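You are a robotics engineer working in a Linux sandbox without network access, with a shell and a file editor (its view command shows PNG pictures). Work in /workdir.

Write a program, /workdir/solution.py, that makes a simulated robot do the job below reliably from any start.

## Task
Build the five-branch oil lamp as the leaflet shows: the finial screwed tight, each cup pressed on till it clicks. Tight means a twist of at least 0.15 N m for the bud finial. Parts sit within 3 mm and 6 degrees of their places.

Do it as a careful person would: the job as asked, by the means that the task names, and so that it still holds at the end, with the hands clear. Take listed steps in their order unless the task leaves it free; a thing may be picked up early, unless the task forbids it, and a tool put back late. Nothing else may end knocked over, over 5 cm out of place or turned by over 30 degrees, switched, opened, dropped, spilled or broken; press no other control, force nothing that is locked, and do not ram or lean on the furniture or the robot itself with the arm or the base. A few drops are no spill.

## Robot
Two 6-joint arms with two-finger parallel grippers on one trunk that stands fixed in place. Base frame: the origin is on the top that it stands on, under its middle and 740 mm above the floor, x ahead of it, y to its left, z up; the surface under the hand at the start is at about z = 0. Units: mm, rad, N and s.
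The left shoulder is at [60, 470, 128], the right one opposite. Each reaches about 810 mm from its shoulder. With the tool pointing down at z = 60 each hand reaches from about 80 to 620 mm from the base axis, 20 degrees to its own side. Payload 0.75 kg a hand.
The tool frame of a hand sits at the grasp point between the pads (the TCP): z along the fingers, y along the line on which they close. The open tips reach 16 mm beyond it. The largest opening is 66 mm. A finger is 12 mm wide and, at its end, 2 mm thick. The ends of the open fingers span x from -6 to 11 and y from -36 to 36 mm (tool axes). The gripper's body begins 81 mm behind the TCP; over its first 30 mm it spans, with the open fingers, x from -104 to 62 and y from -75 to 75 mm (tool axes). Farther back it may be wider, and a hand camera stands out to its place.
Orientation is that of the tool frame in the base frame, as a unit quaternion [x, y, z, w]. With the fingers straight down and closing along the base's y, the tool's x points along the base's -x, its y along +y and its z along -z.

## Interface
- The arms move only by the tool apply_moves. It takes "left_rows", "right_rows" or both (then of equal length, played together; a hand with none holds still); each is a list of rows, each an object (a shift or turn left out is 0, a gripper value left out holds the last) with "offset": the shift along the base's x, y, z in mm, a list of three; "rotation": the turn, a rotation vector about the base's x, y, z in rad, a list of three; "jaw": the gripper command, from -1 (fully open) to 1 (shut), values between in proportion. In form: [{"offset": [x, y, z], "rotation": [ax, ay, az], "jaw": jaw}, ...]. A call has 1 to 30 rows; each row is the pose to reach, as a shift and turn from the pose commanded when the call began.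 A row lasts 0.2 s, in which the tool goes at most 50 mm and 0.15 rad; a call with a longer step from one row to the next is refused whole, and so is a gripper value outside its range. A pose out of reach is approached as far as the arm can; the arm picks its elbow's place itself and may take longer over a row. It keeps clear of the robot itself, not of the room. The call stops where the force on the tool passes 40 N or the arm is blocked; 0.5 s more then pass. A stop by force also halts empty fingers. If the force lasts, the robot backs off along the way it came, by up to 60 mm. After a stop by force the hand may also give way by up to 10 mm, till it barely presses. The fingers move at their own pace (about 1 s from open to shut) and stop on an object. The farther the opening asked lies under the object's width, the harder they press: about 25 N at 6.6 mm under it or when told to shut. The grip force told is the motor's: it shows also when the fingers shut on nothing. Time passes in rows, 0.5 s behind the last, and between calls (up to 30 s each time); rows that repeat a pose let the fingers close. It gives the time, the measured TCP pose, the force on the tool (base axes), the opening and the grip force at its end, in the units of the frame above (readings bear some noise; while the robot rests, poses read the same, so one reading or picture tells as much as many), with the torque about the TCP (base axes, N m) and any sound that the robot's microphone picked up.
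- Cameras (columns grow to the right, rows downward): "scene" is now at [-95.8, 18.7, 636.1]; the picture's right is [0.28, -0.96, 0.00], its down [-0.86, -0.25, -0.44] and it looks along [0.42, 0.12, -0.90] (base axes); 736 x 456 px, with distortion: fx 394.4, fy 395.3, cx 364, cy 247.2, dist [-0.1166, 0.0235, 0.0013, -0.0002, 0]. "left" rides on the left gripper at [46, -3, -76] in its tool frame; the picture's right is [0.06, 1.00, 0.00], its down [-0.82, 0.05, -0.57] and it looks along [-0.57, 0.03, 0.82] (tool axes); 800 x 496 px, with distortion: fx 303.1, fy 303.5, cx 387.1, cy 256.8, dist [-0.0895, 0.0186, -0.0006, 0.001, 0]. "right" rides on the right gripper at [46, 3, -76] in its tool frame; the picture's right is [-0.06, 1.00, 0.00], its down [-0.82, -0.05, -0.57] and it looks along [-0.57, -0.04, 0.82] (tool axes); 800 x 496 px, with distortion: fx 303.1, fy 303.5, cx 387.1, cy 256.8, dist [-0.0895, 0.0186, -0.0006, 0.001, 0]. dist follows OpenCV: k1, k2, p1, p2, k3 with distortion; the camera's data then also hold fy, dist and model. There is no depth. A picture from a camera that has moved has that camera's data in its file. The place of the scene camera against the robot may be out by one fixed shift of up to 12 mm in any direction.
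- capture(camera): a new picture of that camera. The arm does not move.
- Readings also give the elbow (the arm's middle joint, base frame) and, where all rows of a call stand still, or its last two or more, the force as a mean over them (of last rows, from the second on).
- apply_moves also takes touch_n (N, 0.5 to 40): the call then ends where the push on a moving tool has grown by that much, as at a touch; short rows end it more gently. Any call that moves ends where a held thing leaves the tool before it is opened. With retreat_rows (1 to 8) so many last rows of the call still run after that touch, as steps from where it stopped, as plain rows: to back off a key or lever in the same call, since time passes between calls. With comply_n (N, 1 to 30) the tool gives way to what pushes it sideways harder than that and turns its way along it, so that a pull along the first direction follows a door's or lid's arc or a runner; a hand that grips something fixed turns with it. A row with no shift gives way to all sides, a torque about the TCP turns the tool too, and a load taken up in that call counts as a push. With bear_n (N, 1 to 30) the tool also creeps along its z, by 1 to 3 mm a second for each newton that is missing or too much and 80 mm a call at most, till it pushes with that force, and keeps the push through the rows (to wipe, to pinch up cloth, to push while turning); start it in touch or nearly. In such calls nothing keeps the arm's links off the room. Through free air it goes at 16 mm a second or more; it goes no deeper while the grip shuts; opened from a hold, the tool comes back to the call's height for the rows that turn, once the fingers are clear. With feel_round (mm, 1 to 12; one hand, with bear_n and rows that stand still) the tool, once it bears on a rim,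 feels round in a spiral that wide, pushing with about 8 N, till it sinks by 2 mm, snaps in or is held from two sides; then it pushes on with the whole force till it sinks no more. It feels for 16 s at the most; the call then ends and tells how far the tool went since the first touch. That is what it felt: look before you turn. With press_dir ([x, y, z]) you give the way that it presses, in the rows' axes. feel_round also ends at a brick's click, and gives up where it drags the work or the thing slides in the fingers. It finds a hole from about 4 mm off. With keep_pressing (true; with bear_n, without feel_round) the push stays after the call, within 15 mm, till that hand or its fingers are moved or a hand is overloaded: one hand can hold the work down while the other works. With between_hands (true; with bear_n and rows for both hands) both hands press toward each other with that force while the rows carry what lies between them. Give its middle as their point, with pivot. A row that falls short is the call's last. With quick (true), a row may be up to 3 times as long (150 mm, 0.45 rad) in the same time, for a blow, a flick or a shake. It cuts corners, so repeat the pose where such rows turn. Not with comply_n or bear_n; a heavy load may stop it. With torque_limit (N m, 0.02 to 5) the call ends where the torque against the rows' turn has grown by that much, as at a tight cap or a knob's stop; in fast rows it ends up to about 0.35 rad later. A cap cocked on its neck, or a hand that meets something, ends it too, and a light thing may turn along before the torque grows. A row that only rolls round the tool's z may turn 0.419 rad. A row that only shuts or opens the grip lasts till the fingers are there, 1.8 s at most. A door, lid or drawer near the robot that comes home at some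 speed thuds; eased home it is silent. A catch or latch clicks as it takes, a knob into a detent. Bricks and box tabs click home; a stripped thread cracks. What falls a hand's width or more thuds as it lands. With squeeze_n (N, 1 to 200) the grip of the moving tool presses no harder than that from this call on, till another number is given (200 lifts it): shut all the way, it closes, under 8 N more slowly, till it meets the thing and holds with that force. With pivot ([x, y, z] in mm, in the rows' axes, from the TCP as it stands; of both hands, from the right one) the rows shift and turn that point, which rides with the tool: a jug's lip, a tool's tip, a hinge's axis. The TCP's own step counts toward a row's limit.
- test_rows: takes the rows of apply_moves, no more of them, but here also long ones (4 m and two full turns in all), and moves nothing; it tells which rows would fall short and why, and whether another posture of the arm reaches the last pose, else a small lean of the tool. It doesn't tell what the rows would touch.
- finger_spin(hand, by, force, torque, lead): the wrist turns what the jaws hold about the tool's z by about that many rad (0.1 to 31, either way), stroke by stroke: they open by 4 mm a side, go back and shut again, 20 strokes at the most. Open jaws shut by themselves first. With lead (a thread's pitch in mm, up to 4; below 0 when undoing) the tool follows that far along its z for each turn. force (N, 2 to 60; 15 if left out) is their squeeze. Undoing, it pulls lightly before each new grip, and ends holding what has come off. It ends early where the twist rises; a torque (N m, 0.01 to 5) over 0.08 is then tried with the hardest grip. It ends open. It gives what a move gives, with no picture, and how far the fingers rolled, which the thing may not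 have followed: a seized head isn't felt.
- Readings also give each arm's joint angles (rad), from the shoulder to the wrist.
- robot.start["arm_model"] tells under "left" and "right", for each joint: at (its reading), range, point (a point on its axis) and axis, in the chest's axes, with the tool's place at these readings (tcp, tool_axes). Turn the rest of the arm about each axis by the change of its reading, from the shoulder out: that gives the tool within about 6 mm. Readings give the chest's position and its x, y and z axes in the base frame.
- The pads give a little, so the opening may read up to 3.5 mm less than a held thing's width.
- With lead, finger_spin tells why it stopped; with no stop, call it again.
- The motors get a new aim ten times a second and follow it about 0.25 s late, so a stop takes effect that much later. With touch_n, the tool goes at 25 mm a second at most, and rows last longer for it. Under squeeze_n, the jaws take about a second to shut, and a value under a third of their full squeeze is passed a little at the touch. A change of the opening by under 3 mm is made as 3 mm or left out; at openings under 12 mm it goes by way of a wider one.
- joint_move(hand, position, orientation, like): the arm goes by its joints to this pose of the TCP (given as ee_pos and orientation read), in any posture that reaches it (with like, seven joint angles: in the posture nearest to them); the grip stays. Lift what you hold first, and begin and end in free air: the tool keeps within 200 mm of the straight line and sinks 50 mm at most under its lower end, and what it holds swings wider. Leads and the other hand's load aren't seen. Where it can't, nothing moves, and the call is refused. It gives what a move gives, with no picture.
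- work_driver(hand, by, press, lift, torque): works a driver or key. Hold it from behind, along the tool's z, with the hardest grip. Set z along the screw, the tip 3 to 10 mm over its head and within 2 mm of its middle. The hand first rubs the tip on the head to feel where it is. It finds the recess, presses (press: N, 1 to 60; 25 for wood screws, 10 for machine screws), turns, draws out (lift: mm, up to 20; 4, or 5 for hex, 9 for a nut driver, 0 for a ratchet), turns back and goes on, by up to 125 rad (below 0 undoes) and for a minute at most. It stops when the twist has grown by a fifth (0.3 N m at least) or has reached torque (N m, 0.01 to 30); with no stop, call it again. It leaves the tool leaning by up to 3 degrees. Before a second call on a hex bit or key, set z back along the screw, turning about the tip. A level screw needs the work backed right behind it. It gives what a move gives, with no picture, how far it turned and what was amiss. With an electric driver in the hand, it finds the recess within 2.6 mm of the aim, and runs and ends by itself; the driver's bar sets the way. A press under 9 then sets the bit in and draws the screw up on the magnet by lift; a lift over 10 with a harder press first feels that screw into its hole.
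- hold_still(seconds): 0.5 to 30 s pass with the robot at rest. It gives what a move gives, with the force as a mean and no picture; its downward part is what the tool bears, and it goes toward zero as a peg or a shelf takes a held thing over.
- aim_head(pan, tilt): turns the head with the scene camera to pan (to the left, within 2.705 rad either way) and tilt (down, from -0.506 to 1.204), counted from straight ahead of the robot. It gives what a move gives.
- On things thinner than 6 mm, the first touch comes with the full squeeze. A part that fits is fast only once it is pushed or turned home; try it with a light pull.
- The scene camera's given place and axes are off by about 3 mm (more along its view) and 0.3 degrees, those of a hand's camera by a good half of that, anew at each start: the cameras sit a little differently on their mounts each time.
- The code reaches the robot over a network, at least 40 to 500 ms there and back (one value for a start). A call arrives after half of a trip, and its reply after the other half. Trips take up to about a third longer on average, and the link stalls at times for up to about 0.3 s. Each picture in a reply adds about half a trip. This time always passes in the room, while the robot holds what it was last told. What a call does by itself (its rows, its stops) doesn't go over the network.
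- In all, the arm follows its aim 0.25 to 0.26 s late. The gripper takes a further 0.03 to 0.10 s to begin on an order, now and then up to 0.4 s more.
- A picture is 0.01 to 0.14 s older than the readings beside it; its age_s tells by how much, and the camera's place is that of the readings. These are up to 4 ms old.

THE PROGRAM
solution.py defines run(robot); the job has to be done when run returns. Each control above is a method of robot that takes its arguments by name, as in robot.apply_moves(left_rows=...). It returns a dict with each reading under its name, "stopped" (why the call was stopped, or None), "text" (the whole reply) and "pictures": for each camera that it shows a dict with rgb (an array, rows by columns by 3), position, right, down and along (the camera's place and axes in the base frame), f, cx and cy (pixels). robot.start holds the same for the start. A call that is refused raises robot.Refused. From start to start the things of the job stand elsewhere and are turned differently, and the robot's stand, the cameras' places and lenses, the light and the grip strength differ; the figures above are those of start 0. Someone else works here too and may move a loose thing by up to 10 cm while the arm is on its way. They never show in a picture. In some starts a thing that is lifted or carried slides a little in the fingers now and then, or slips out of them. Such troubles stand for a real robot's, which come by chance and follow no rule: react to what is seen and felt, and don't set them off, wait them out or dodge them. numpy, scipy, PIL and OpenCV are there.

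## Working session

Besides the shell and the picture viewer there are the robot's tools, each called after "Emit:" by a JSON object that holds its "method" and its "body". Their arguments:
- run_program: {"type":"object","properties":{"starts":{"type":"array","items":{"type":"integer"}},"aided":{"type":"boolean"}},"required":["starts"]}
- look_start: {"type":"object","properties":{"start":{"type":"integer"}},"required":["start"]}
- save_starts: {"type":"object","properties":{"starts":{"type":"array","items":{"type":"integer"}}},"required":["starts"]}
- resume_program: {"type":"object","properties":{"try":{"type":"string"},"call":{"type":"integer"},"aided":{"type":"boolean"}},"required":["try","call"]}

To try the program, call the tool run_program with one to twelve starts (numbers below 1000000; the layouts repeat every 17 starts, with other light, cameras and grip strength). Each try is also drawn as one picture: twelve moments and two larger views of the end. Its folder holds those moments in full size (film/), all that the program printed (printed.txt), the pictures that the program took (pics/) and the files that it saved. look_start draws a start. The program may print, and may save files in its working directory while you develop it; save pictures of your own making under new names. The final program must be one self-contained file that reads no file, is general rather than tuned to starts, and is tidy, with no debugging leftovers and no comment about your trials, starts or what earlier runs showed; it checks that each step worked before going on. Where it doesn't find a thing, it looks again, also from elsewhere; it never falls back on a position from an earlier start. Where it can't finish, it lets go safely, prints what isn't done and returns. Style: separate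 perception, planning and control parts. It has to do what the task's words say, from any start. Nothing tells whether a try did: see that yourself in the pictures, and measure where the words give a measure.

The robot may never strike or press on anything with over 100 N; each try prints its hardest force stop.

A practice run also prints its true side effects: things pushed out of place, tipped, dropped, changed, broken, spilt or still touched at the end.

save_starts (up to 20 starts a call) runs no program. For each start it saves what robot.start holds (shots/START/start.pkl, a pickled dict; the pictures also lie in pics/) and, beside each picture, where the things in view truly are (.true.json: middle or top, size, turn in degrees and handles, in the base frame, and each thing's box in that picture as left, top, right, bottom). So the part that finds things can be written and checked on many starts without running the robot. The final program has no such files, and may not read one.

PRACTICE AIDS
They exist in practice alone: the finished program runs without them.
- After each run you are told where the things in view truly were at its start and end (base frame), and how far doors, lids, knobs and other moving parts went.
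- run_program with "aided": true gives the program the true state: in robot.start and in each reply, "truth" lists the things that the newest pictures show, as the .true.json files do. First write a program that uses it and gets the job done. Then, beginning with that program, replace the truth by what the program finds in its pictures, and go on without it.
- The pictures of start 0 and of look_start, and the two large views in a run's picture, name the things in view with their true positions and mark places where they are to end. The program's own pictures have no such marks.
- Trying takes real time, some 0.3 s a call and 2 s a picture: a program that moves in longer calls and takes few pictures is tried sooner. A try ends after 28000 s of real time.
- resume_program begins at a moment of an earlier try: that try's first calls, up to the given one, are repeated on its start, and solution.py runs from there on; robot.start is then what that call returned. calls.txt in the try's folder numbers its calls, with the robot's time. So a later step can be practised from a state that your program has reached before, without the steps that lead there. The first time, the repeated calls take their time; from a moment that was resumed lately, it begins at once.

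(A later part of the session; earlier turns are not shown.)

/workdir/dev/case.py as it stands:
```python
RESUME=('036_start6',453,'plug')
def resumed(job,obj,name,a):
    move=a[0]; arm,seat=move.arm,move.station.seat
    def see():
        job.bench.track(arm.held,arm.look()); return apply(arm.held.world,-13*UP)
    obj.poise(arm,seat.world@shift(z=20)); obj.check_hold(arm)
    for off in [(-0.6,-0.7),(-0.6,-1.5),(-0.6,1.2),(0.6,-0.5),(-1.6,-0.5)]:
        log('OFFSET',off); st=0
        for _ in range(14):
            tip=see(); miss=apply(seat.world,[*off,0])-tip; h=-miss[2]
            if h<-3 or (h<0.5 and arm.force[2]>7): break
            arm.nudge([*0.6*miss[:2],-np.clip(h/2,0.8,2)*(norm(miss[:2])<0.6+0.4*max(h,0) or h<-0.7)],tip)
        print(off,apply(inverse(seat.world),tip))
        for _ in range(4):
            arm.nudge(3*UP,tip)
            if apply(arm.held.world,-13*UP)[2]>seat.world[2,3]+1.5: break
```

```bash
cd /workdir; cat src/55_bench.py src/75_scout.py; cat dev/hooks.py
```

```text
# ======================================================================================
# Perception, part 3: keeping track of the things on the table, and of the arms' errors
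# ======================================================================================


class Bench:
    """What is known of the table: leaflet and board, the loose parts, and the lamp as far as it is built."""

    LEAST_SUPPORT, GOOD_SUPPORT = 0.42, 0.55
    LEAST_OUTLINE = 22  # pieces that must be in sight before a picture can tell that a thing is gone

    def __init__(self, arms=()):
        self.arms = arms
        self.mast = Body(MAST, np.eye(4))
        self.fixtures = [self.mast] + [Body(ARM_BASE, shift(x, y)) for x, y, _ in SHOULDERS.values()]
        self.leaflet = self.board = None
        self.loose, self.lamp = [], []
        self.unfastened = {}  # mounted parts that are not yet tight or home, and the tries spent on them
        self.lamp_lost, self.witnesses = False, []
        self.sides = (-620.0, 620.0)  # between these the table is taken to be free of walls

    @property
    def foot(self):
        return self.lamp[0]

    def bodies(self):
        return self.fixtures + [body for body in (self.leaflet, self.board) if body] + self.loose + self.lamp

    def mounted(self, shape):
        return [body for body in self.lamp if body.shape is shape]

    def lying(self, shape):
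        return [body for body in self.loose if body.shape is shape]

    @staticmethod
    def kit_without(bodies):
        shapes = list(KIT)
        for body in bodies:
            shapes.remove(body.shape)
        return shapes

    def missing(self):
        carried = [arm.held for arm in self.arms if arm.held]
        return self.kit_without(self.loose + carried + (self.lamp[1:] if self.lamp_lost else self.lamp))

    def next_shape(self):
        return next(iter(self.kit_without(self.lamp)), None)

    def mount(self, part):
        self.lamp.append(part)
        if part.shape in (FINIAL, CUP):
            self.unfastened[part] = 0

    def free_seats(self, shape):
        bearer, poses = SEATS[shape]
        seats = [Frame(pose, body) for body in self.mounted(bearer) for pose in poses]
        return [seat for seat in seats
                if all(norm(seat.world[:3, 3] - body.world[:3, 3]) > 12 for body in self.mounted(shape))]

    def gone(self, view, bodies):
        """Whether the picture shows that the bodies, which move with the first one, are not in their place."""
        fit = Fit([view], bodies, [resting_doubt(bodies[0], 1.5, 0.02)], self.bodies()).refine()
        support = fit.support()
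        fit.undo()
        return fit.length() > self.LEAST_OUTLINE and support < self.LEAST_SUPPORT

    def review(self, view):
        """Forgets what the picture shows to be gone, and looks in it for what is missing."""
        self.leaflet = self.leaflet or Scan(view).leaflet()
        if not self.board or self.gone(view, [self.board]):
            self.board = Scan(view).board()
        self.loose = [body for body in self.loose if not self.gone(view, [body])]
        self.lamp_lost = bool(self.lamp) and (self.lamp_lost or self.gone(view, self.lamp))
        for picture in [view] + self.witnesses:
            self.find_missing(picture, [view])

    def lose(self, part, view):
        """Forgets where a part was, since a close picture doesn't show it there; that picture helps to find it."""
        self.loose = [body for body in self.loose if body is not part]
        self.lamp_lost |= part in self.lamp
        self.witnesses = [view]

    def find_missing(self, view, witnesses):
        if self.missing():
            known = [body for body in self.bodies() if not (self.lamp_lost and body in self.lamp)]
            for body in Scan(view).parts(self.missing(), known, witnesses + self.witnesses):
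                self.add(body)

    def add(self, body):
        self.sides = min(self.sides[0], body.middle[1] - 250), max(self.sides[1], body.middle[1] + 250)
        if body.shape is not FOOT:
            self.loose.append(body)
        elif self.lamp:
            self.foot.pose = shift(*body.pose[:3, 3] - self.foot.pose[:3, 3]) @ self.foot.pose
            self.lamp_lost = False
        else:
            self.lamp.append(body)

    def find_on_lamp(self, shape, views):
        """Looks for a missing part on its free seats; a branch or cup that sits askew counts as loose."""
        for seat in self.free_seats(shape) if shape in SEATS else ():
            part = Body(shape, shift(z=2), seat)
            fit = Fit(views, [part], [part.doubt([1, 1, 4], [0.08, 0.08, 0.03])], self.bodies()).solve()
            if shape in self.missing() and fit.support() > self.GOOD_SUPPORT:
                if shape in (BRANCH, CUP) and (norm(part.pose[:3, 3]) > 3 or lean(part.pose) > 0.1):
                    part.attach(None)
                    self.loose.append(part)
                else:
                    self.mount(part)

    def locate(self, part, views):
        """Measures a part that lies about where it is known to; tells whether it is there."""
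        fit = Fit(views, [part], [resting_doubt(part, 3, 0.05)], self.bodies()).solve()
        if part.shape in (HUB, FINIAL) and len(views) == 1:
            spin_to_fit(part, views, self.bodies())
        doubts = [part.doubt(1, 0.01, shift(*part.middle))] + [view.doubt(0.5, 0.001) for view in views[:-1]]
        if Fit(views, [part], doubts, self.bodies()).refine().support(view=views[-1]) > self.LEAST_SUPPORT:
            return True
        fit.undo()
        return False

    def locate_held(self, part, view):
        """Measures how a part sits between the fingers, where it may have slid; tells whether it is there."""
        pads, outcomes = part.parent.world @ shift(*PAD), []
        for slide, swivel, handicap in ((0.7, 0.02, 0), (3, 0.1, 0.04), (6, 0.25, 0.08)):
            doubt = part.doubt([slide, 0.4, slide], [0.1 * swivel + 0.01, swivel, 0.1 * swivel + 0.01], pads)
            fit = Fit([view], [part], [doubt], self.lamp).solve()
            outcomes.append((fit.support() - handicap, part.pose))
            fit.undo()
        support, part.pose = max(outcomes, key=lambda outcome: outcome[0])
        return support > self.LEAST_SUPPORT

    def track(self, part, view):
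        """Follows the small shifts of a held part and of the lamp from one picture to the next."""
        held = part.doubt([0.7, 0.4, 0.7], [0.012, 0.03, 0.012], part.parent.world @ shift(*PAD))
        fit = Fit([view], [part] + self.lamp, [held, self.foot.doubt(1, 0)]).refine([(4, 3, 2), (1.5, 1, 1)])
        if fit.support(part) < self.GOOD_SUPPORT:
            self.locate_held(part, view)

    def locate_lamp(self, views, piece, unrest=0.15):
        """Measures the lamp, and above all one piece of it; tells whether the lamp is there.

        Unrest is how far the cameras' places may be off against each other.
        """
        doubts = [self.foot.doubt([3, 3, 1], 0)] + [hub.doubt(0, [0, 0, 0.06]) for hub in self.mounted(HUB)]
        coarse = Fit(views, self.lamp, doubts).solve()
        if piece.shape is HUB and not self.mounted(BRANCH):
            spin_to_fit(piece, views, self.lamp)
        for branch in self.mounted(BRANCH):
            if branch in piece.chain():
                riders = [body for body in self.lamp if branch in body.chain()]
                settle(branch, DROOPS, PLAY[BRANCH], views, self.lamp, riders)
        doubts = [self.foot.doubt(1, 0)] + [view.doubt(unrest, 0) for view in views[:-1]]
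        doubts += [body.doubt(*PLAY[body.shape]) for body in self.lamp[1:] if body.shape in (HUB, BRANCH) or body is piece]
        fine = Fit(views, self.lamp, doubts).refine()
        if fine.support() > self.LEAST_SUPPORT:
            return True
        fine.undo()
        coarse.undo()
        return False

    def confirm(self, part, views):
        """Whether a mounted part shows within its tolerances; if not, it counts as missing from now on."""
        fit = Fit(views, [part], [part.doubt(*PLAY[part.shape])], self.bodies()).refine()
        unseen = fit.length() > self.LEAST_OUTLINE and fit.support() < self.LEAST_SUPPORT
        if unseen or norm(part.pose[:3, 3]) > MOST_SHIFT or lean(part.pose) > MOST_LEAN:
            self.lamp.remove(part)
            self.unfastened.pop(part, None)
        return part in self.lamp


class Survey:
    """Finds the arms' errors and the scene camera's place from pictures that show the same things."""

    CAUTION = 50  # how much less than its information a picture is trusted when the next one is searched

    def __init__(self, bench, overview):
        self.bench, self.overview = bench, overview
        self.shots, self.spreads = {}, {}

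    @property
    def views(self):
        return [view for shots in self.shots.values() for view, _ in shots]

    def landmarks(self):
        return self.bench.loose + self.bench.lamp + [self.bench.board] * bool(self.bench.board)

    @staticmethod
    def doubt(linkage, shots, spread):
        """How the views move with the arm's errors; each column of the spread is one way to be off."""
        return {view: np.transpose([to_twist(inverse(view.pose) @ linkage.corrected(0.01 * way).camera(joints)) / 0.01
                                    for way in spread.T]) for view, joints in shots}

    def correct(self, arm, change):
        arm.linkage = arm.linkage.corrected(change)
        for view, joints in self.shots[arm]:
            view.pose = arm.linkage.camera(joints)

    def add(self, arm, view):
        self.shots.setdefault(arm, []).append((view, arm.joints))
        spread = self.spreads.get(arm, np.diag(Linkage.USUAL_ERRORS))
        doubts = [self.doubt(arm.linkage, self.shots[arm][-1:], spread)]
        self.correct(arm, spread @ Fit([view], self.landmarks(), doubts, self.bench.bodies()).solve().state)
        self.adjust()

    def adjust(self):
        """Fits all pictures, things and errors at once."""
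        usual, landmarks = Linkage.USUAL_ERRORS, self.landmarks()
        doubts = [self.doubt(arm.linkage, shots, np.diag(usual)) for arm, shots in self.shots.items()]
        doubts += [self.overview.doubt(8, 0.006)] + [resting_doubt(body, 15, 0.1) for body in landmarks]
        fit = Fit([self.overview] + self.views, landmarks, doubts, self.bench.bodies())
        blocks = {arm: slice(k * len(usual), (k + 1) * len(usual)) for k, arm in enumerate(self.shots)}
        for arm, block in blocks.items():
            fit.expected[block] = -arm.linkage.errors / usual
        fit.refine([(3, 2, 1.2)])
        covariance = np.linalg.inv(fit.information / self.CAUTION + np.eye(len(fit.state)))
        for arm, block in blocks.items():
            self.correct(arm, usual * fit.state[block])
            self.spreads[arm] = usual[:, None] * np.linalg.cholesky(covariance[block, block])
        return fit

    def finish(self):
        """Tells the parts and their poses apart anew, now with the closer pictures as witnesses."""
        self.bench.loose, views = [], [self.overview] + self.views
        for view in views:
            if self.bench.missing():
                self.bench.find_missing(view, views)
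                fit = self.adjust()
                self.bench.loose = [body for body in self.bench.loose if fit.support(body) > Bench.GOOD_SUPPORT]
# ======================================================================================
# Control, part 2: getting about and looking round
# ======================================================================================


class Scout:
    """Both arms, one at work while the other is parked, and the head."""

    # Bearing toward the other arm, distance, height, pitch, sway and roll of a hand that looks over the table.
    LOOKOUTS = ((0.95, 250, 290, -0.2, 0, 0), (0.6, 400, 260, 0, 0, -1.3), (0.15, 380, 130, 0.1, 0, -1.4),
                (0.7, 240, 140, 0.2, 0.45, 0), (0.7, 240, 140, 0.2, -0.45, 0), (0.95, 400, 260, 0, 0, 1.5),
                (1.25, 400, 250, -0.1, 0, 0.3))
    HEAD_TILT = 1.0

    def __init__(self, robot):
        self.robot = robot
        self.arms = [Arm(robot, name) for name in SHOULDERS]
        self.bench = Bench(self.arms)
        self.planner = Planner(self.bench, self.arms)
        self.head_pan, self.head_error = None, np.eye(4)
        self.surveyed = False

    def travel(self, arm, goal, opening=None):
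        route = self.planner.room(arm).route(arm.joints, goal, max(arm.opening, opening or 0), arm.held)
        if route is None:
            raise Setback("there is no free way for the arm")
        for joints in route:
            arm.swing(joints, opening)

    def park(self, arms):
        for arm in arms:
            if not arm.parked:
                self.travel(arm, arm.parking)
                arm.anchor()

    def withdraw(self, arm, way=APPROACH):
        """Draws the empty hand back from what lies at its fingers."""
        near = [body for body in self.bench.loose + self.bench.lamp if body.distance(apply(arm.pose, PAD)) < 10]
        way = self.planner.room(arm, near).free_way(arm.pose, -arm.pose[:3, 2], way, arm.opening, margin=-2)
        arm.glide(arm.pose @ shift(z=-way), 12)

    def overview(self, pan=0.0):
        if pan != self.head_pan:
            self.robot.aim_head(pan=pan, tilt=self.HEAD_TILT)
            self.head_pan = pan
        picture = self.robot.capture(camera="scene")["pictures"]["scene"]
        view = View(picture, self.head_error @ camera_pose(picture))
        for arm in self.arms:
            view.screens += arm_bodies(arm.linkage, arm.joints, arm.opening)[1:] + arm.load_bodies()
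        return view

    def lookouts(self, count=None):
        """Each arm in turn, with pictures of its camera from all over its side of the table."""
        for arm in self.arms:
            inward = -np.sign(arm.linkage.shoulder[1])
            for lookout in self.LOOKOUTS[:count]:
                joints = arm.linkage.posture(*np.multiply(lookout, [inward, 1, 1, 1, inward, inward]))
                if not arm.held and self.planner.room(arm).clearance(joints, OPEN) > 20:
                    self.travel(arm, joints, OPEN)
                    yield arm, arm.look()
            self.park([arm])

    def survey(self):
        """Raises the arms out of the way, finds all things and measures the robot's own errors by them."""
        for arm in self.arms if self.head_pan is None else ():
            arm.swing(arm.joints - [0, 0.13, 0, 0, 0, 0])
            arm.swing(arm.parking)
        self.park(self.arms)
        view = self.overview()
        given = view.pose
        self.bench.review(view)
        survey = Survey(self.bench, view)
        for arm, shot in self.lookouts():
            survey.add(arm, shot)
        survey.finish()
        self.head_error = view.pose @ inverse(given) @ self.head_error
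        self.surveyed = True

    def take_stock(self):
        self.park(self.arms)
        self.bench.review(self.overview())

    def search(self, shape):
        """Looks for a missing part: on the table, with the hands and with the head, and then on the lamp."""
        views = [self.overview()]
        for view in chain((view for _, view in self.lookouts()), map(self.overview, (0.6, -0.6))):
            views.append(view)
            self.bench.find_missing(view, views)
            if shape not in self.bench.missing():
                return
        self.bench.find_on_lamp(shape, views)
        if shape in self.bench.missing():
            raise Setback(f"a {shape.name} is nowhere to be seen")

    def check_lamp(self):
        """Looks the lamp over from three sides; tells whether every branch and cup is still in its place."""
        views = [self.overview()] + [view for _, view in self.lookouts(2)]
        if not self.bench.locate_lamp(views, self.bench.foot, unrest=1.0):
            raise Setback("the lamp is not where it was")
        return all(self.bench.confirm(part, views) for part in self.bench.mounted(CUP))

# ---- development hooks (not part of the final program) ----
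import pickle,sys,time,os,traceback,glob
sys.path.insert(0,'/workdir/dev')
cv2.setNumThreads(1); np.set_printoptions(precision=2,suppress=True,linewidth=200)
_G=globals(); _K=np.array([1,1,1,57.3,57.3,57.3])
class _D: calls=0; depth=0; f=None; robot=None; pics=0; shots=[]; sinking=None
def log(*a): print(' '*_D.depth+' '.join(('%.2f'%x if isinstance(x,(float,np.floating)) else str(x)) for x in a),file=_D.f,flush=True)
class _Robot:
    def __init__(s,r): s.r=r; s.start=r.start; s.Refused=r.Refused
    def __getattr__(s,n):
        def f(**k):
            _D.calls+=1; x=_D.last=getattr(s.r,n)(**k)
            if x.get('stopped'): log('!! STOP',x['stopped'])
            for l in x['text'].split('\n'):
                if l.startswith('heard'): log('!!',l,'#%d'%_D.calls)
            return x
        return f
_names={id(v):k for k,v in _G.items() if isinstance(v,(Shape,type)) and not k.startswith('_')}
class _P(pickle.Pickler):
    def persistent_id(s,x): return 'robot' if isinstance(x,_Robot) else 'Setback' if x is _D.robot.Refused else _names.get(id(x))
class _U(pickle.Unpickler):
    def persistent_load(s,k): return _D.robot if k=='robot' else _G[k.replace('Worker','Fitter')]
def _dump(o,p):
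    with open(p,'wb') as f: _P(f).dump(o)
def _load(p): return _U(open(p,'rb')).load()
def _desc(a):
    if isinstance(a,Move):
        g=a.grip.pose; return '%s %s at %s grip %s lean %.2f%s -> %s %s q %s'%(a.arm.name,a.part.shape.name,a.part.middle.round(),apply(g,PAD).round(),np.pi-lean(g),'io'[int(g[0,0]>0)],'seat' if a.station.seat else 'table',a.station.pose[:3,3].round(),a.arm.linkage.joints(a.station.pose@g))
    return a.name if isinstance(a,Arm) else a.shape.name if isinstance(a,Body) else ''
def _trace(cls,name,save=False,args=False):
    f=getattr(cls,name,None)
    if f is None: return
    def g(self,*a,**k):
        log(name,'#%d'%_D.calls,'t%.0f'%(time.time()-_D.t0),*([_desc(x) for x in a] if args else []))
        if save: _dump((_D.job,self,name,a),'state_%d_%s.pkl'%(_D.calls,name))
        _D.depth+=1
        try:
            r=f(self,*a,**k)
            if isinstance(r,(bool,np.bool_)): log('->',r)
            return r
        except Setback as e:
            if not hasattr(e,'seen'): e.seen=1; log('!! SETBACK',e,'#%d'%_D.calls)
            raise
        finally: _D.depth-=1
    setattr(cls,name,g)
_vi=View.__init__
def _v(s,p,*a):
    _vi(s,p,*a); s.n=_D.calls; s.meta={k:v for k,v in p.items() if k!='rgb'}
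    if _D.f: cv2.imwrite('v%d.png'%s.n,s.rgb[...,::-1])
View.__init__=_v
def _shot(tag,views,bodies):
    for v in views: _D.shots.append((tag,v.n,v.meta,v.world,[(b.shape,b.world) for b in v.screens],[(b.shape,b.world) for b in bodies]))
    f=Fit(views,bodies,[]); f.draw()
    for o in f.outlines: o.match(1.0)
    return f
def _wrapfit(name,get):
    f=getattr(Bench,name)
    def g(self,*a,**k):
        views,bodies,watch=get(self,*a); before=[b.world for b in watch]; r=f(self,*a,**k); fit=_shot(name,views,bodies)
        ch=[to_twist(inverse(watch[0].parent.world@shift(*PAD))@watch[0].world@inverse(before[0])@watch[0].parent.world@shift(*PAD))*_K] if name=='locate_held' else [difference(b.world,w)*_K for b,w in zip(watch,before)]
        log(name,'v%d'%views[-1].n,r,np.array([fit.support(view=v) for v in views]),fit.support(watch[-1]),*ch); return r
    setattr(Bench,name,g)
_wrapfit('locate',lambda s,p,v:(v,[p],[p])); _wrapfit('locate_held',lambda s,p,v:([v],[p],[p])); _wrapfit('locate_lamp',lambda s,v,b:(v,s.lamp,list(dict.fromkeys([s.foot,b]))))
_tk=Bench.track
def _t2(s,p,v):
    before=p.pose; _tk(s,p,v); fit=_shot('track',[v],s.lamp+[p]); hub=s.mounted(HUB)[0]; tip=p.world@shift(z=-13)
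    seat=min((hub.world@k for k in SOCKETS),key=lambda k:norm((k-tip)[:3,3]))
    log('track v%d'%v.n,'tip',to_twist(inverse(seat)@tip)*_K,'sup',fit.support(p),fit.support(),'sw %.1f'%(57.3*difference(p.pose,before)[4]))
Bench.track=_t2
_cf=Bench.confirm
def _c2(s,p,v):
    r=_cf(s,p,v); f=Fit(v,[p],[],s.bodies()); f.draw(); [o.match(1.0) for o in f.outlines]; log('confirm',p.shape.name,'v%d'%v[-1].n,r,f.length(),f.support(),(to_twist(p.pose)*_K)[:3],57.3*lean(p.pose)); return r
Bench.confirm=_c2
_rv=Bench.review
def _r2(s,v):
    a=list(s.loose); b=s.board; _rv(s,v); d=lambda x:'%s %s lean %.2f'%(x.shape.name,x.middle.round(),lean(x.world))
    if s.lamp[1:]+a and (a!=s.loose or s.missing() or b is not s.board): log('review v%d'%v.n,'gone',[d(x) for x in a if x not in s.loose],'new',[d(x) for x in s.loose if x not in a],'missing',[x.name for x in s.missing()],'board' if b is not s.board else '')
Bench.review=_r2
def _wraparm(name):
    f=getattr(Arm,name)
    def g(s,*a,**k):
        f(s,*a,**k); ex=difference(s.linkage.pose(s.joints+s.excess()),s.pose)[:3]
        x=['miss',difference(a[0],s.pose)*_K] if name in('glide','trim') else ['miss',difference(s.linkage.pose(a[0]),s.pose)[:3]] if name=='swing' else [np.array(a[0]),'Tz',s.torque[2],'q5',s.joints[5],s.pose[:3,3]] if name=='roll' else [s.opening] if name=='grip' else [np.array(a[0]),'at',apply(s.held.world,_D.sinking[0])-_D.sinking[1] if _D.sinking and s.held else s.pose[:3,3]]
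        log('.'+name,'#%d'%_D.calls,*x,'F',s.force,'p%.1f'%s.pressure,'ex',ex.round(1))
    setattr(Arm,name,g)
def _jac(L,q): return np.array([difference(L.pose(q+1e-5*e),L.pose(q)) for e in np.eye(6)])/1e-5
def _tau(a): return _jac(a.nominal,a.joints)@np.r_[a.force/1000,a.torque]
_D.rec=[]; _play=Arm.play
def _pl(s,*a,**k):
    try: return _play(s,*a,**k)
    finally: _D.rec.append(dict(n=_D.calls,arm=s.name,aim=s.aim,q=s.joints,F=s.force,T=s.torque,tau=_tau(s),held=bool(s.held),t=_D.last['clock'],j=_D.last[s.name+'_joint angles']))
Arm.play=_pl
exec(open('/workdir/dev/case.py').read())
for _n in 'glide trim swing roll grip nudge push'.split(): _wraparm(_n)
for _c in [c for c in set(v for v in _G.values() if isinstance(v,type)) if isinstance(c,type) and c.__name__ in('Worker','Fitter','Job','Porter','Scout')]:
    if 'sink' in _c.__dict__:
        def _sk(s,arm,tip,mouth,*a,_f=_c.sink,**k): _D.sinking=(tip,mouth); return _f(s,arm,tip,mouth,*a,**k)
        _c.sink=_sk
    for _n in 'survey take_stock carry set_down gauge enter sink inspect tighten recover feed close_in retreat search check_lamp put_away'.split():
        if _n in _c.__dict__: _trace(_c,_n)
    for _n in 'step start_thread plug set_cup'.split():
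        if _n in _c.__dict__: _trace(_c,_n,True)
    for _n in 'perform slide_foot fasten'.split():
        if _n in _c.__dict__ and _c is not Job: _trace(_c,_n,False,True)
_run=run; _ji=Job.__init__
def _j(s,r): _D.job=s; _ji(s,r)
Job.__init__=_j
def run(robot):
    _D.f=open('trace.txt','w'); _D.robot=_Robot(robot); _D.t0=time.time()
    try:
        if RESUME:
            _D.job,obj,name,a=_load('/workdir/runs/%s/state_%d_%s.pkl'%RESUME); _D.calls=RESUME[1]; resumed(_D.job,obj,name,a)
        else: _run(_D.robot)
    except Setback: pass
    except Exception: log(traceback.format_exc()); print(traceback.format_exc()[-100:])
    finally:
        _dump(_D.shots,'shots.pkl'); _dump(_D.rec,'rec.pkl'); print('calls',_D.calls,'real %.0f cpu %.0f'%(time.time()-_D.t0,time.process_time()),'lamp',len(_D.job.bench.lamp))
```

```bash
cd /workdir; cat src/15_kinematics.py src/30_parts.py src/60_grips.py; cat dev/sinks2.py
```

```text
class Linkage:
    """One arm. Its joints: waist, shoulder, elbow, forearm roll, wrist pitch, wrist roll.

    The errors are those of the six joint readings, of the arm's stand and of its camera's mount.
    """

    UPPER_ARM, CROOK = np.hypot(300.0, 59.55), np.arctan2(59.55, 300.0)
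    FOREARM, HAND = 300.0, 199.7
    LOWEST = np.array([-2.3, -1.3, 0.56, -2.4, 0.25, -2.92])
    HIGHEST = np.array([2.3, 1.15, 2.75, 2.4, 2.1, 2.92])
    USUAL_ERRORS = np.r_[0.03, 0.015, 0.015, 0.07, 0.02, 0.035,
                         4, 4, 4, 0.006, 0.006, 0.001,
                         1.6, 1.6, 1.6, 0.003, 0.003, 0.003]

    def __init__(self, shoulder, mount=np.eye(4), errors=0 * USUAL_ERRORS):
        self.shoulder, self.mount, self.errors = np.array(shoulder, float), mount, errors
        self.stand = shift(*shoulder) @ from_twist(errors[6:12])

    def corrected(self, change):
        return Linkage(self.shoulder, self.mount, self.errors + change)

    def frames(self, joints):
        """The poses of upper arm, forearm and tool; each has its z along the link."""
        waist, shoulder, elbow, twist, pitch, roll = joints + self.errors[:6]
        upper = self.stand @ turn(z=waist) @ turn(y=shoulder + self.CROOK)
        fore = upper @ from_twist([0, 0, self.UPPER_ARM, 0, elbow - self.CROOK, 0])
        wrist = fore @ from_twist([0, 0, self.FOREARM, 0, 0, twist]) @ turn(y=pitch)
        return upper, fore, wrist @ from_twist([0, 0, self.HAND, 0, 0, roll])

    def pose(self, joints):
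        return self.frames(joints)[2]

    def camera(self, joints):
        return self.pose(joints) @ self.mount @ from_twist(self.errors[12:])

    def joints(self, poses):
        """Joint angles for one tool pose or a stack of them; out of reach the arm is straight."""
        poses = inverse(self.stand) @ poses
        x, y, z = np.moveaxis(poses[..., :3, 3] - self.HAND * poses[..., :3, 2], -1, 0)
        a, b = self.UPPER_ARM, self.FOREARM
        bend = np.arccos(np.clip((x * x + y * y + z * z - a * a - b * b) / (2 * a * b), -1, 1))
        upper = np.arctan2(np.hypot(x, y), z) - np.arctan2(b * np.sin(bend), a + b * np.cos(bend))
        waist, fore = np.arctan2(y, x), upper + bend
        along = np.stack([np.sin(fore) * np.cos(waist), np.sin(fore) * np.sin(waist), np.cos(fore)], -1)
        across = np.stack([-np.sin(waist), np.cos(waist), 0 * waist], -1)
        wrist = np.stack([np.cross(across, along), across, along], -2) @ poses[..., :3, :3]
        return np.stack([waist, upper - self.CROOK, bend + self.CROOK,
                         np.arctan2(wrist[..., 1, 2], wrist[..., 0, 2]), np.arccos(np.clip(wrist[..., 2, 2], -1, 1)),
                         np.arctan2(wrist[..., 2, 1], -wrist[..., 2, 0])], -1) - self.errors[:6]

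    def levers(self, joints):
        """How far the wrist lies out from the shoulder and from the elbow."""
        fore = self.FOREARM * np.sin(joints[..., 1] + joints[..., 2])
        return self.UPPER_ARM * np.sin(joints[..., 1] + self.CROOK) + fore, fore

    def leeway(self, joints):
        """How far the nearest joint is from its limit; the hand must pass forearm and shoulder."""
        forearm = np.maximum(2.5 - abs(joints[..., 5]), 1.75 - joints[..., 4])
        shoulder = (self.levers(joints)[0] - 170) / self.FOREARM
        return np.min([(joints - self.LOWEST).min(-1), (self.HIGHEST - joints).min(-1), forearm, shoulder], axis=0)

    def bearing(self, point):
        return heading(point - self.shoulder)

    def posture(self, bearing, distance, height, pitch=0.0, sway=0.0, roll=0.0):
        """Joint angles that put the tool, pointing about downward, so far from the shoulder."""
        return self.joints(from_twist([*self.shoulder[:2], height, 0, 0, bearing]) @ shift(x=distance)
                           @ turn(y=np.pi - pitch) @ turn(x=sway) @ turn(z=roll))
# ======================================================================================
# The lamp's parts and the robot's hand
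# ======================================================================================

ROD_TOP = 200.0
TENON_LENGTH = 13.0
PIN_X, PIN_SEAT, PIN_TOP = 66.0, 27.3, 33.3
SOCKETS = [turn(z=2 * np.pi * k / 5) @ shift(21.5, 0, 15.1) for k in range(5)]

FOOT = Shape("lamp foot", [
    Lathe([(0, 0), (62, 0), (62, 4.9), (57.8, 5.9), (56.8, 7.9), (56, 9.6), (44.7, 14), (27.1, 23.8),
           (17.4, 32.1), (15.2, 35.9), (16.5, 38.5), (16.5, 39.6), (0, 39.6)], dark=[5]),
    Lathe([(0, 39.6), (3, 39.6), (3, ROD_TOP - 1), (2, ROD_TOP), (0, ROD_TOP)], brass=False)])
BULB = Shape("bulb stem", [
    Lathe([(3.3, 0), (14, 0), (14, 3.8), (10.3, 6.8), (15.2, 12.9), (17.5, 17.1), (18, 22), (17.1, 27.9),
           (14.2, 32.7), (10.4, 37.1), (14, 40.1), (14, 44), (4.1, 44), (3.3, 43.1)], dark=[13])],
    rests=[(0, 0), (0, 1.57)])
HUB = Shape("five-hole hub", [
    Lathe([(3.2, 0), (30, 0), (31, 1), (31, 13.8), (30, 15.1), (12, 15.1), (12, 31), (3.2, 31)], dark=[7])],
    period=2 * np.pi / 5, rests=[(0, 0), (0, 2.42), (0, np.pi)], sockets=SOCKETS)
BANDED = Shape("banded stem", [
    Lathe([(3.3, 0), (11.5, 0), (11.5, 4), (9, 6), (9, 11), (11.5, 13), (9, 15.5), (10.8, 18), (10.8, 34),
           (9, 36.5), (11.5, 39), (9, 41), (9, 46), (11.5, 48), (11.5, 52), (4.1, 52), (3.3, 51)],
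          dark=[7, 16])],
    rests=[(0, 0), (0, 1.57)])
BOWL = Shape("top bowl", [
    Lathe([(3.2, 0), (12.9, 0), (12.9, 3.3), (27.9, 11), (27.9, 19.6), (28.5, 19.7), (28.2, 21.3),
           (25.9, 21.3), (25.9, 13.5), (8, 10.5), (8, 22), (3.2, 22)], dark=[11])],
    rests=[(0, 0), (0, np.pi)])
FINIAL = Shape("bud finial", [
    Lathe([(0, 0), (11, 0), (8.1, 12.1), (0, 12.1)]),
    Faceted([(0, 12.1), (8.2, 12.1), (13, 16.9), (12.9, 29.6), (1, 52), (0, 52)], facets=8)],
    period=np.pi / 4, rests=[(0, 0), (0, 1.57)])
CUP = Shape("wick cup", [
    Lathe([(0, 0), (11.7, 0), (11.7, 1.4), (8, 6.9), (20.9, 14.8), (20.9, 24.4), (21.5, 24.6), (20.9, 26),
           (18.8, 26), (18.8, 17.1), (0, 12)])],
    rests=[(0, 0), (0, 1.01), (0, np.pi)])
BRANCH = Shape("scroll branch", [
    Prism([(-5, 0), (6.9, 0), (10.9, 1.3), (15, 3.7), (19, 7), (22.8, 9.9), (28, 11.4), (33.2, 10.3),
           (38.2, 6.5), (43.3, 3.6), (48.2, 1.6), (53, 0.8), (57.9, 1.4), (62.8, 3.4), (67, 6.6), (69.7, 11.9),
           (70.9, 18), (70.9, 22.6), (61.1, 22.6), (61.1, 18.2), (59.9, 13.9), (57.3, 11.5), (53.2, 10.5),
           (48.1, 12.1), (43.1, 15.1), (38.3, 18.5), (33.2, 20.8), (27.9, 21), (22.9, 20.3), (17.6, 18.4),
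           (12.8, 14.9), (9.2, 11.6), (5.7, 10), (-1.5, 10), (-5, 7.6)], half=5.0),
    Prism([(-3.35, -TENON_LENGTH), (3.35, -TENON_LENGTH), (3.35, 0), (-3.35, 0)], half=3.35),
    Lathe([(0, 21.1), (6, 21.1), (11, 25.2), (11, PIN_SEAT), (3, PIN_SEAT), (3, PIN_TOP - 1), (2, PIN_TOP),
           (0, PIN_TOP)], x=PIN_X)],
    period=2 * np.pi, rests=[(0, 0.26), (1.57, -0.12), (-1.57, -0.12), (np.pi, -0.3)])
BRANCH_ASTRIDE = turn(y=-0.1)  # with the tenon on the table and the belly on the board

KIT = [FOOT, BULB, HUB, BANDED, BOWL, FINIAL] + 5 * [BRANCH] + 5 * [CUP]  # in the leaflet's order
SEATS = {BULB: (FOOT, [shift(z=39.8)]), HUB: (FOOT, [shift(z=83.8)]), BANDED: (FOOT, [shift(z=114.8)]),
         BOWL: (FOOT, [shift(z=166.8)]), FINIAL: (FOOT, [shift(z=188.8)]),
         BRANCH: (HUB, SOCKETS), CUP: (BRANCH, [shift(PIN_X, 0, PIN_SEAT)])}
WEIGHTS = {BULB: 2.3, HUB: 4.0, BANDED: 1.3, BOWL: 1.5, FINIAL: 1.3, BRANCH: 0.9, CUP: 0.8}
# How loosely each part sits: shifts and turns in its own axes.
PLAY = {BULB: (0.3, 0), HUB: (0.3, [0, 0, 0.02]), BANDED: (0.3, 0), BOWL: (0.3, 0), FINIAL: (0.3, [0, 0, 0.05]),
        BRANCH: (0.5, 0.02), CUP: (0.5, [0.02, 0.02, 0])}
DROOPS = [turn(y=angle) for angle in (0, 0.025, 0.05)]  # of a branch in its socket
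MOST_SHIFT, MOST_LEAN = 3.0, np.radians(6)

BOARD_TOP = 20.0
BOARD = Shape("board", [Prism([(-55, 0), (55, 0), (55, BOARD_TOP), (-55, BOARD_TOP)], half=125)], spacing=7)
LEAFLET = Shape("leaflet", [Prism([(0, 0), (190, 0), (151, 260)], half=211, brass=False)], spacing=16)


def finger_shape(side):
    """One finger with its carriage, in the tool frame as it stands when the hand is shut."""
    blade = [(-2.5, 7.5, 0, 2, 16), (-16, 21, 2.5, 22, -25), (-27, 32, 4.5, 30, -58)]
    carriage = [(20, 27, 7, 28, -40), (20, 37, 7, 31, -50), (-20, 36, 7, 31, -60), (-20, 28, 7, 31, -80)]
    return Shape("finger", [Hull(*[(a, b, side * c, side * d, z) for a, b, c, d, z in layers])
                            for layers in (blade, carriage)])


FINGERS = {side: finger_shape(side) for side in (-1, 1)}
PALM = Shape("hand", [
    block((-22, 28), (-78, 78), (-110, -78)), block((-35, 32), (-20, 20), (-135, -85)),
    block((28, 62), (-12, 12), (-95, -72)), block((-115, -35), (-25, 25), (-145, -97)),
    block((-30, 30), (-30, 30), (-230, -135))], spacing=12)
PALM_CORNERS = PALM.points[ConvexHull(PALM.points).vertices]
UPPER_ARM = Shape("upper arm", [block((-80, 30), (-35, 35), (0, 330))], spacing=20)
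FOREARM = Shape("forearm", [block((-30, 30), (-35, 35), (-30, 300))], spacing=20)
ARM_BASE = Shape("arm base", [Lathe([(0, 0), (110, 0), (110, 14), (80, 14), (80, 90), (55, 160), (0, 160)])],
                 spacing=12)
MAST = Shape("mast", [Lathe([(0, 0), (58, 0), (58, 115), (0, 115)]),
                      Hull((-35, 35, -35, 35, 110), (-140, -60, -35, 35, 520))], spacing=12)
SHOULDERS = {"left": (60.0, 470.0, 128.0), "right": (60.0, -470.0, 128.0)}
OPEN = 66.0
PAD = np.array([2.5, 0.0, 10.0])  # the middle of the finger pads in the tool frame
# ======================================================================================
# Planning, part 1: the ways to hold each part
# ======================================================================================

APPROACH = 70.0  # how far before a part the open hand stops to look at it


class Grip:
    """The tool's pose in a part's frame, and the price of using it to carry and to mount the part."""

    def __init__(self, pose, width, price=0.0, mounting=np.inf, play=22.0, approach=APPROACH):
        self.pose, self.width, self.price, self.mounting = pose, width, price, mounting
        self.opening, self.approach = min(width + play, OPEN), approach

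    def suits(self, shape):
        """Whether the fingers, open and shut, stay out of the rest of the part."""
        return all(Body(finger, self.pose @ shift(y=side * opening / 2)).distance(shape.points).min() > -0.8
                   for side, finger in FINGERS.items() for opening in (self.width, self.opening))


def pinch(place, pitch):
    """The tool over a place, closing along its y, with the fingers leaning toward its x."""
    return place @ turn(y=np.pi - pitch) @ shift(*-PAD)


def round_grips(height, width, steepest, flattest, spins=(0.0,)):
    return [Grip(pinch(shift(z=height) @ turn(z=spin), pitch), width, 0.3 * abs(pitch - 0.3),
                 abs(pitch - 0.45) if steepest <= pitch <= flattest else np.inf)
            for pitch in (-0.75, -0.5, -0.25, 0, 0.15, 0.3, 0.45, 0.6, 0.75, 0.9) for spin in spins]


def branch_grips():
    """By the flat sides; by the dish, to turn it upright; and by the edges, while it lies on a side."""
    grips = []
    for facing, flip in ((1, np.eye(4)), (-1, turn(z=np.pi))):
        for x, z in ((16, 10.8), (22, 14.5), (28, 16), (34, 15)):
            for outward in (-0.9, -0.7, -0.5, -0.25, 0, 0.2, 0.4, 0.5, 0.6, 0.7):
                clears_bowl = outward >= 0.4 and x + 60 * outward > 50
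                grips.append(Grip(pinch(shift(x, 0, z) @ flip, -facing * outward), 10, 0.01 * abs(x - 28),
                                  0.03 * (x - 16) if clears_bowl else np.inf, play=18))
        for pitch in np.linspace(-0.9, 0.9, 13):
            grips.append(Grip(pinch(shift(PIN_X, 0, 26) @ turn(z=np.pi / 2) @ flip, pitch), 22, 2.0, play=16))
        for x, z, slope, width in ((0, -1.5, 0, 23), (14, 9.5, -0.66, 10), (28, 16.2, 0, 10), (41, 10.8, 0.58, 10)):
            for side in (-1, 1):
                flank = shift(x, 0, z) @ turn(y=slope) @ turn(x=side * np.pi / 2) @ shift(z=3) @ flip
                grips += [Grip(pinch(flank, pitch), width, 1 + abs(pitch) + 0.04 * abs(x - 33), play=11)
                          for pitch in (-0.4, 0, 0.4)]
    return [grip for grip in grips if grip.suits(BRANCH)]


ON_FINIAL = shift(z=29) @ turn(z=np.pi / 8) @ turn(y=np.pi)
GRIPS = {
    FOOT: [Grip(pinch(shift(z=38), pitch), 36, abs(pitch - 0.9)) for pitch in (-0.75, 0.8, 0.9, 1.0)],
    BULB: round_grips(22, 36, 0, 0.9),
    HUB: round_grips(26, 24, 0, 0.9, evenly(6, HUB.period)),
    BANDED: round_grips(36, 23, 0, 0.9),
    BOWL: round_grips(16, 56, 0, 0.9),
    FINIAL: round_grips(22, 24, 1, 0, [np.pi / 8]) + [Grip(ON_FINIAL, 24, mounting=0)],
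    BRANCH: branch_grips(),
    CUP: round_grips(19, 42, 0, 0.75)}
FASTENING = {
    FINIAL: [Grip(ON_FINIAL, 24, play=16, approach=16)],
    CUP: [Grip(pinch(shift(z=17), pitch) @ shift(z=-6), 0, 2 * abs(pitch), play=0)
          for pitch in (-0.2, 0, 0.15, 0.3, 0.45)]}


def spins(shape):
    """The turns about its axis that leave a shape as it is."""
    return np.array([turn(z=angle) for angle in evenly(round(2 * np.pi / shape.period) if shape.period else 24)])
from shots import *
import re
np.set_printoptions(precision=1,suppress=True,linewidth=250)
st=[]
for run in sys.argv[2:]:
    R={x['n']:x for x in load(run,'rec.pkl')}; T=open('/workdir/runs/%s/trace.txt'%run).read()
    for i,m in enumerate(re.finditer(r'sink #\d+.*\n((?: *\.nudge.*\n)+) *-> (\w+)',T)):
        what=T[T.rfind(' perform ',0,m.start()):].split()[4:6]
        ns=list(map(int,re.findall(r'#(\d+)',m[1]))); h=np.array([float(x.split()[2]) for x in re.findall(r' at \[([^\]]*)\]',m[1])]); P=[];Q=[]
        for n in [max(k for k in R if k<ns[0])]+ns:
            x=R[n]; L=Linkage(SHOULDERS[x['arm']]); pose=L.pose(x['q']); w=apply(pose,[0,0,-200])-L.shoulder; ax=np.cross(UP,unit(w*[1,1,0])); t=pose[:3,3]-L.shoulder
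            P.append(np.cross(w,x['F'])@ax/(np.cross(w,UP)@ax)); Q.append(x['F'][2])
        P,Q=np.array(P),np.array(Q); fr=np.r_[True,h>2]
        if fr.sum()>3: st.append([np.std(P[fr]),np.std(Q[fr]),np.std(P[fr][-3:]),np.std(Q[fr][-3:])])
        if i%int(sys.argv[1])==0: print(run[-3:],ns[0],what[1],m[2],'q1 %.1f'%x['q'][1],' '.join('%.1f:%.0f/%.0f'%z for z in zip(np.r_[99,h],P,Q)))
print(np.percentile(st,[50,90],axis=0))
```

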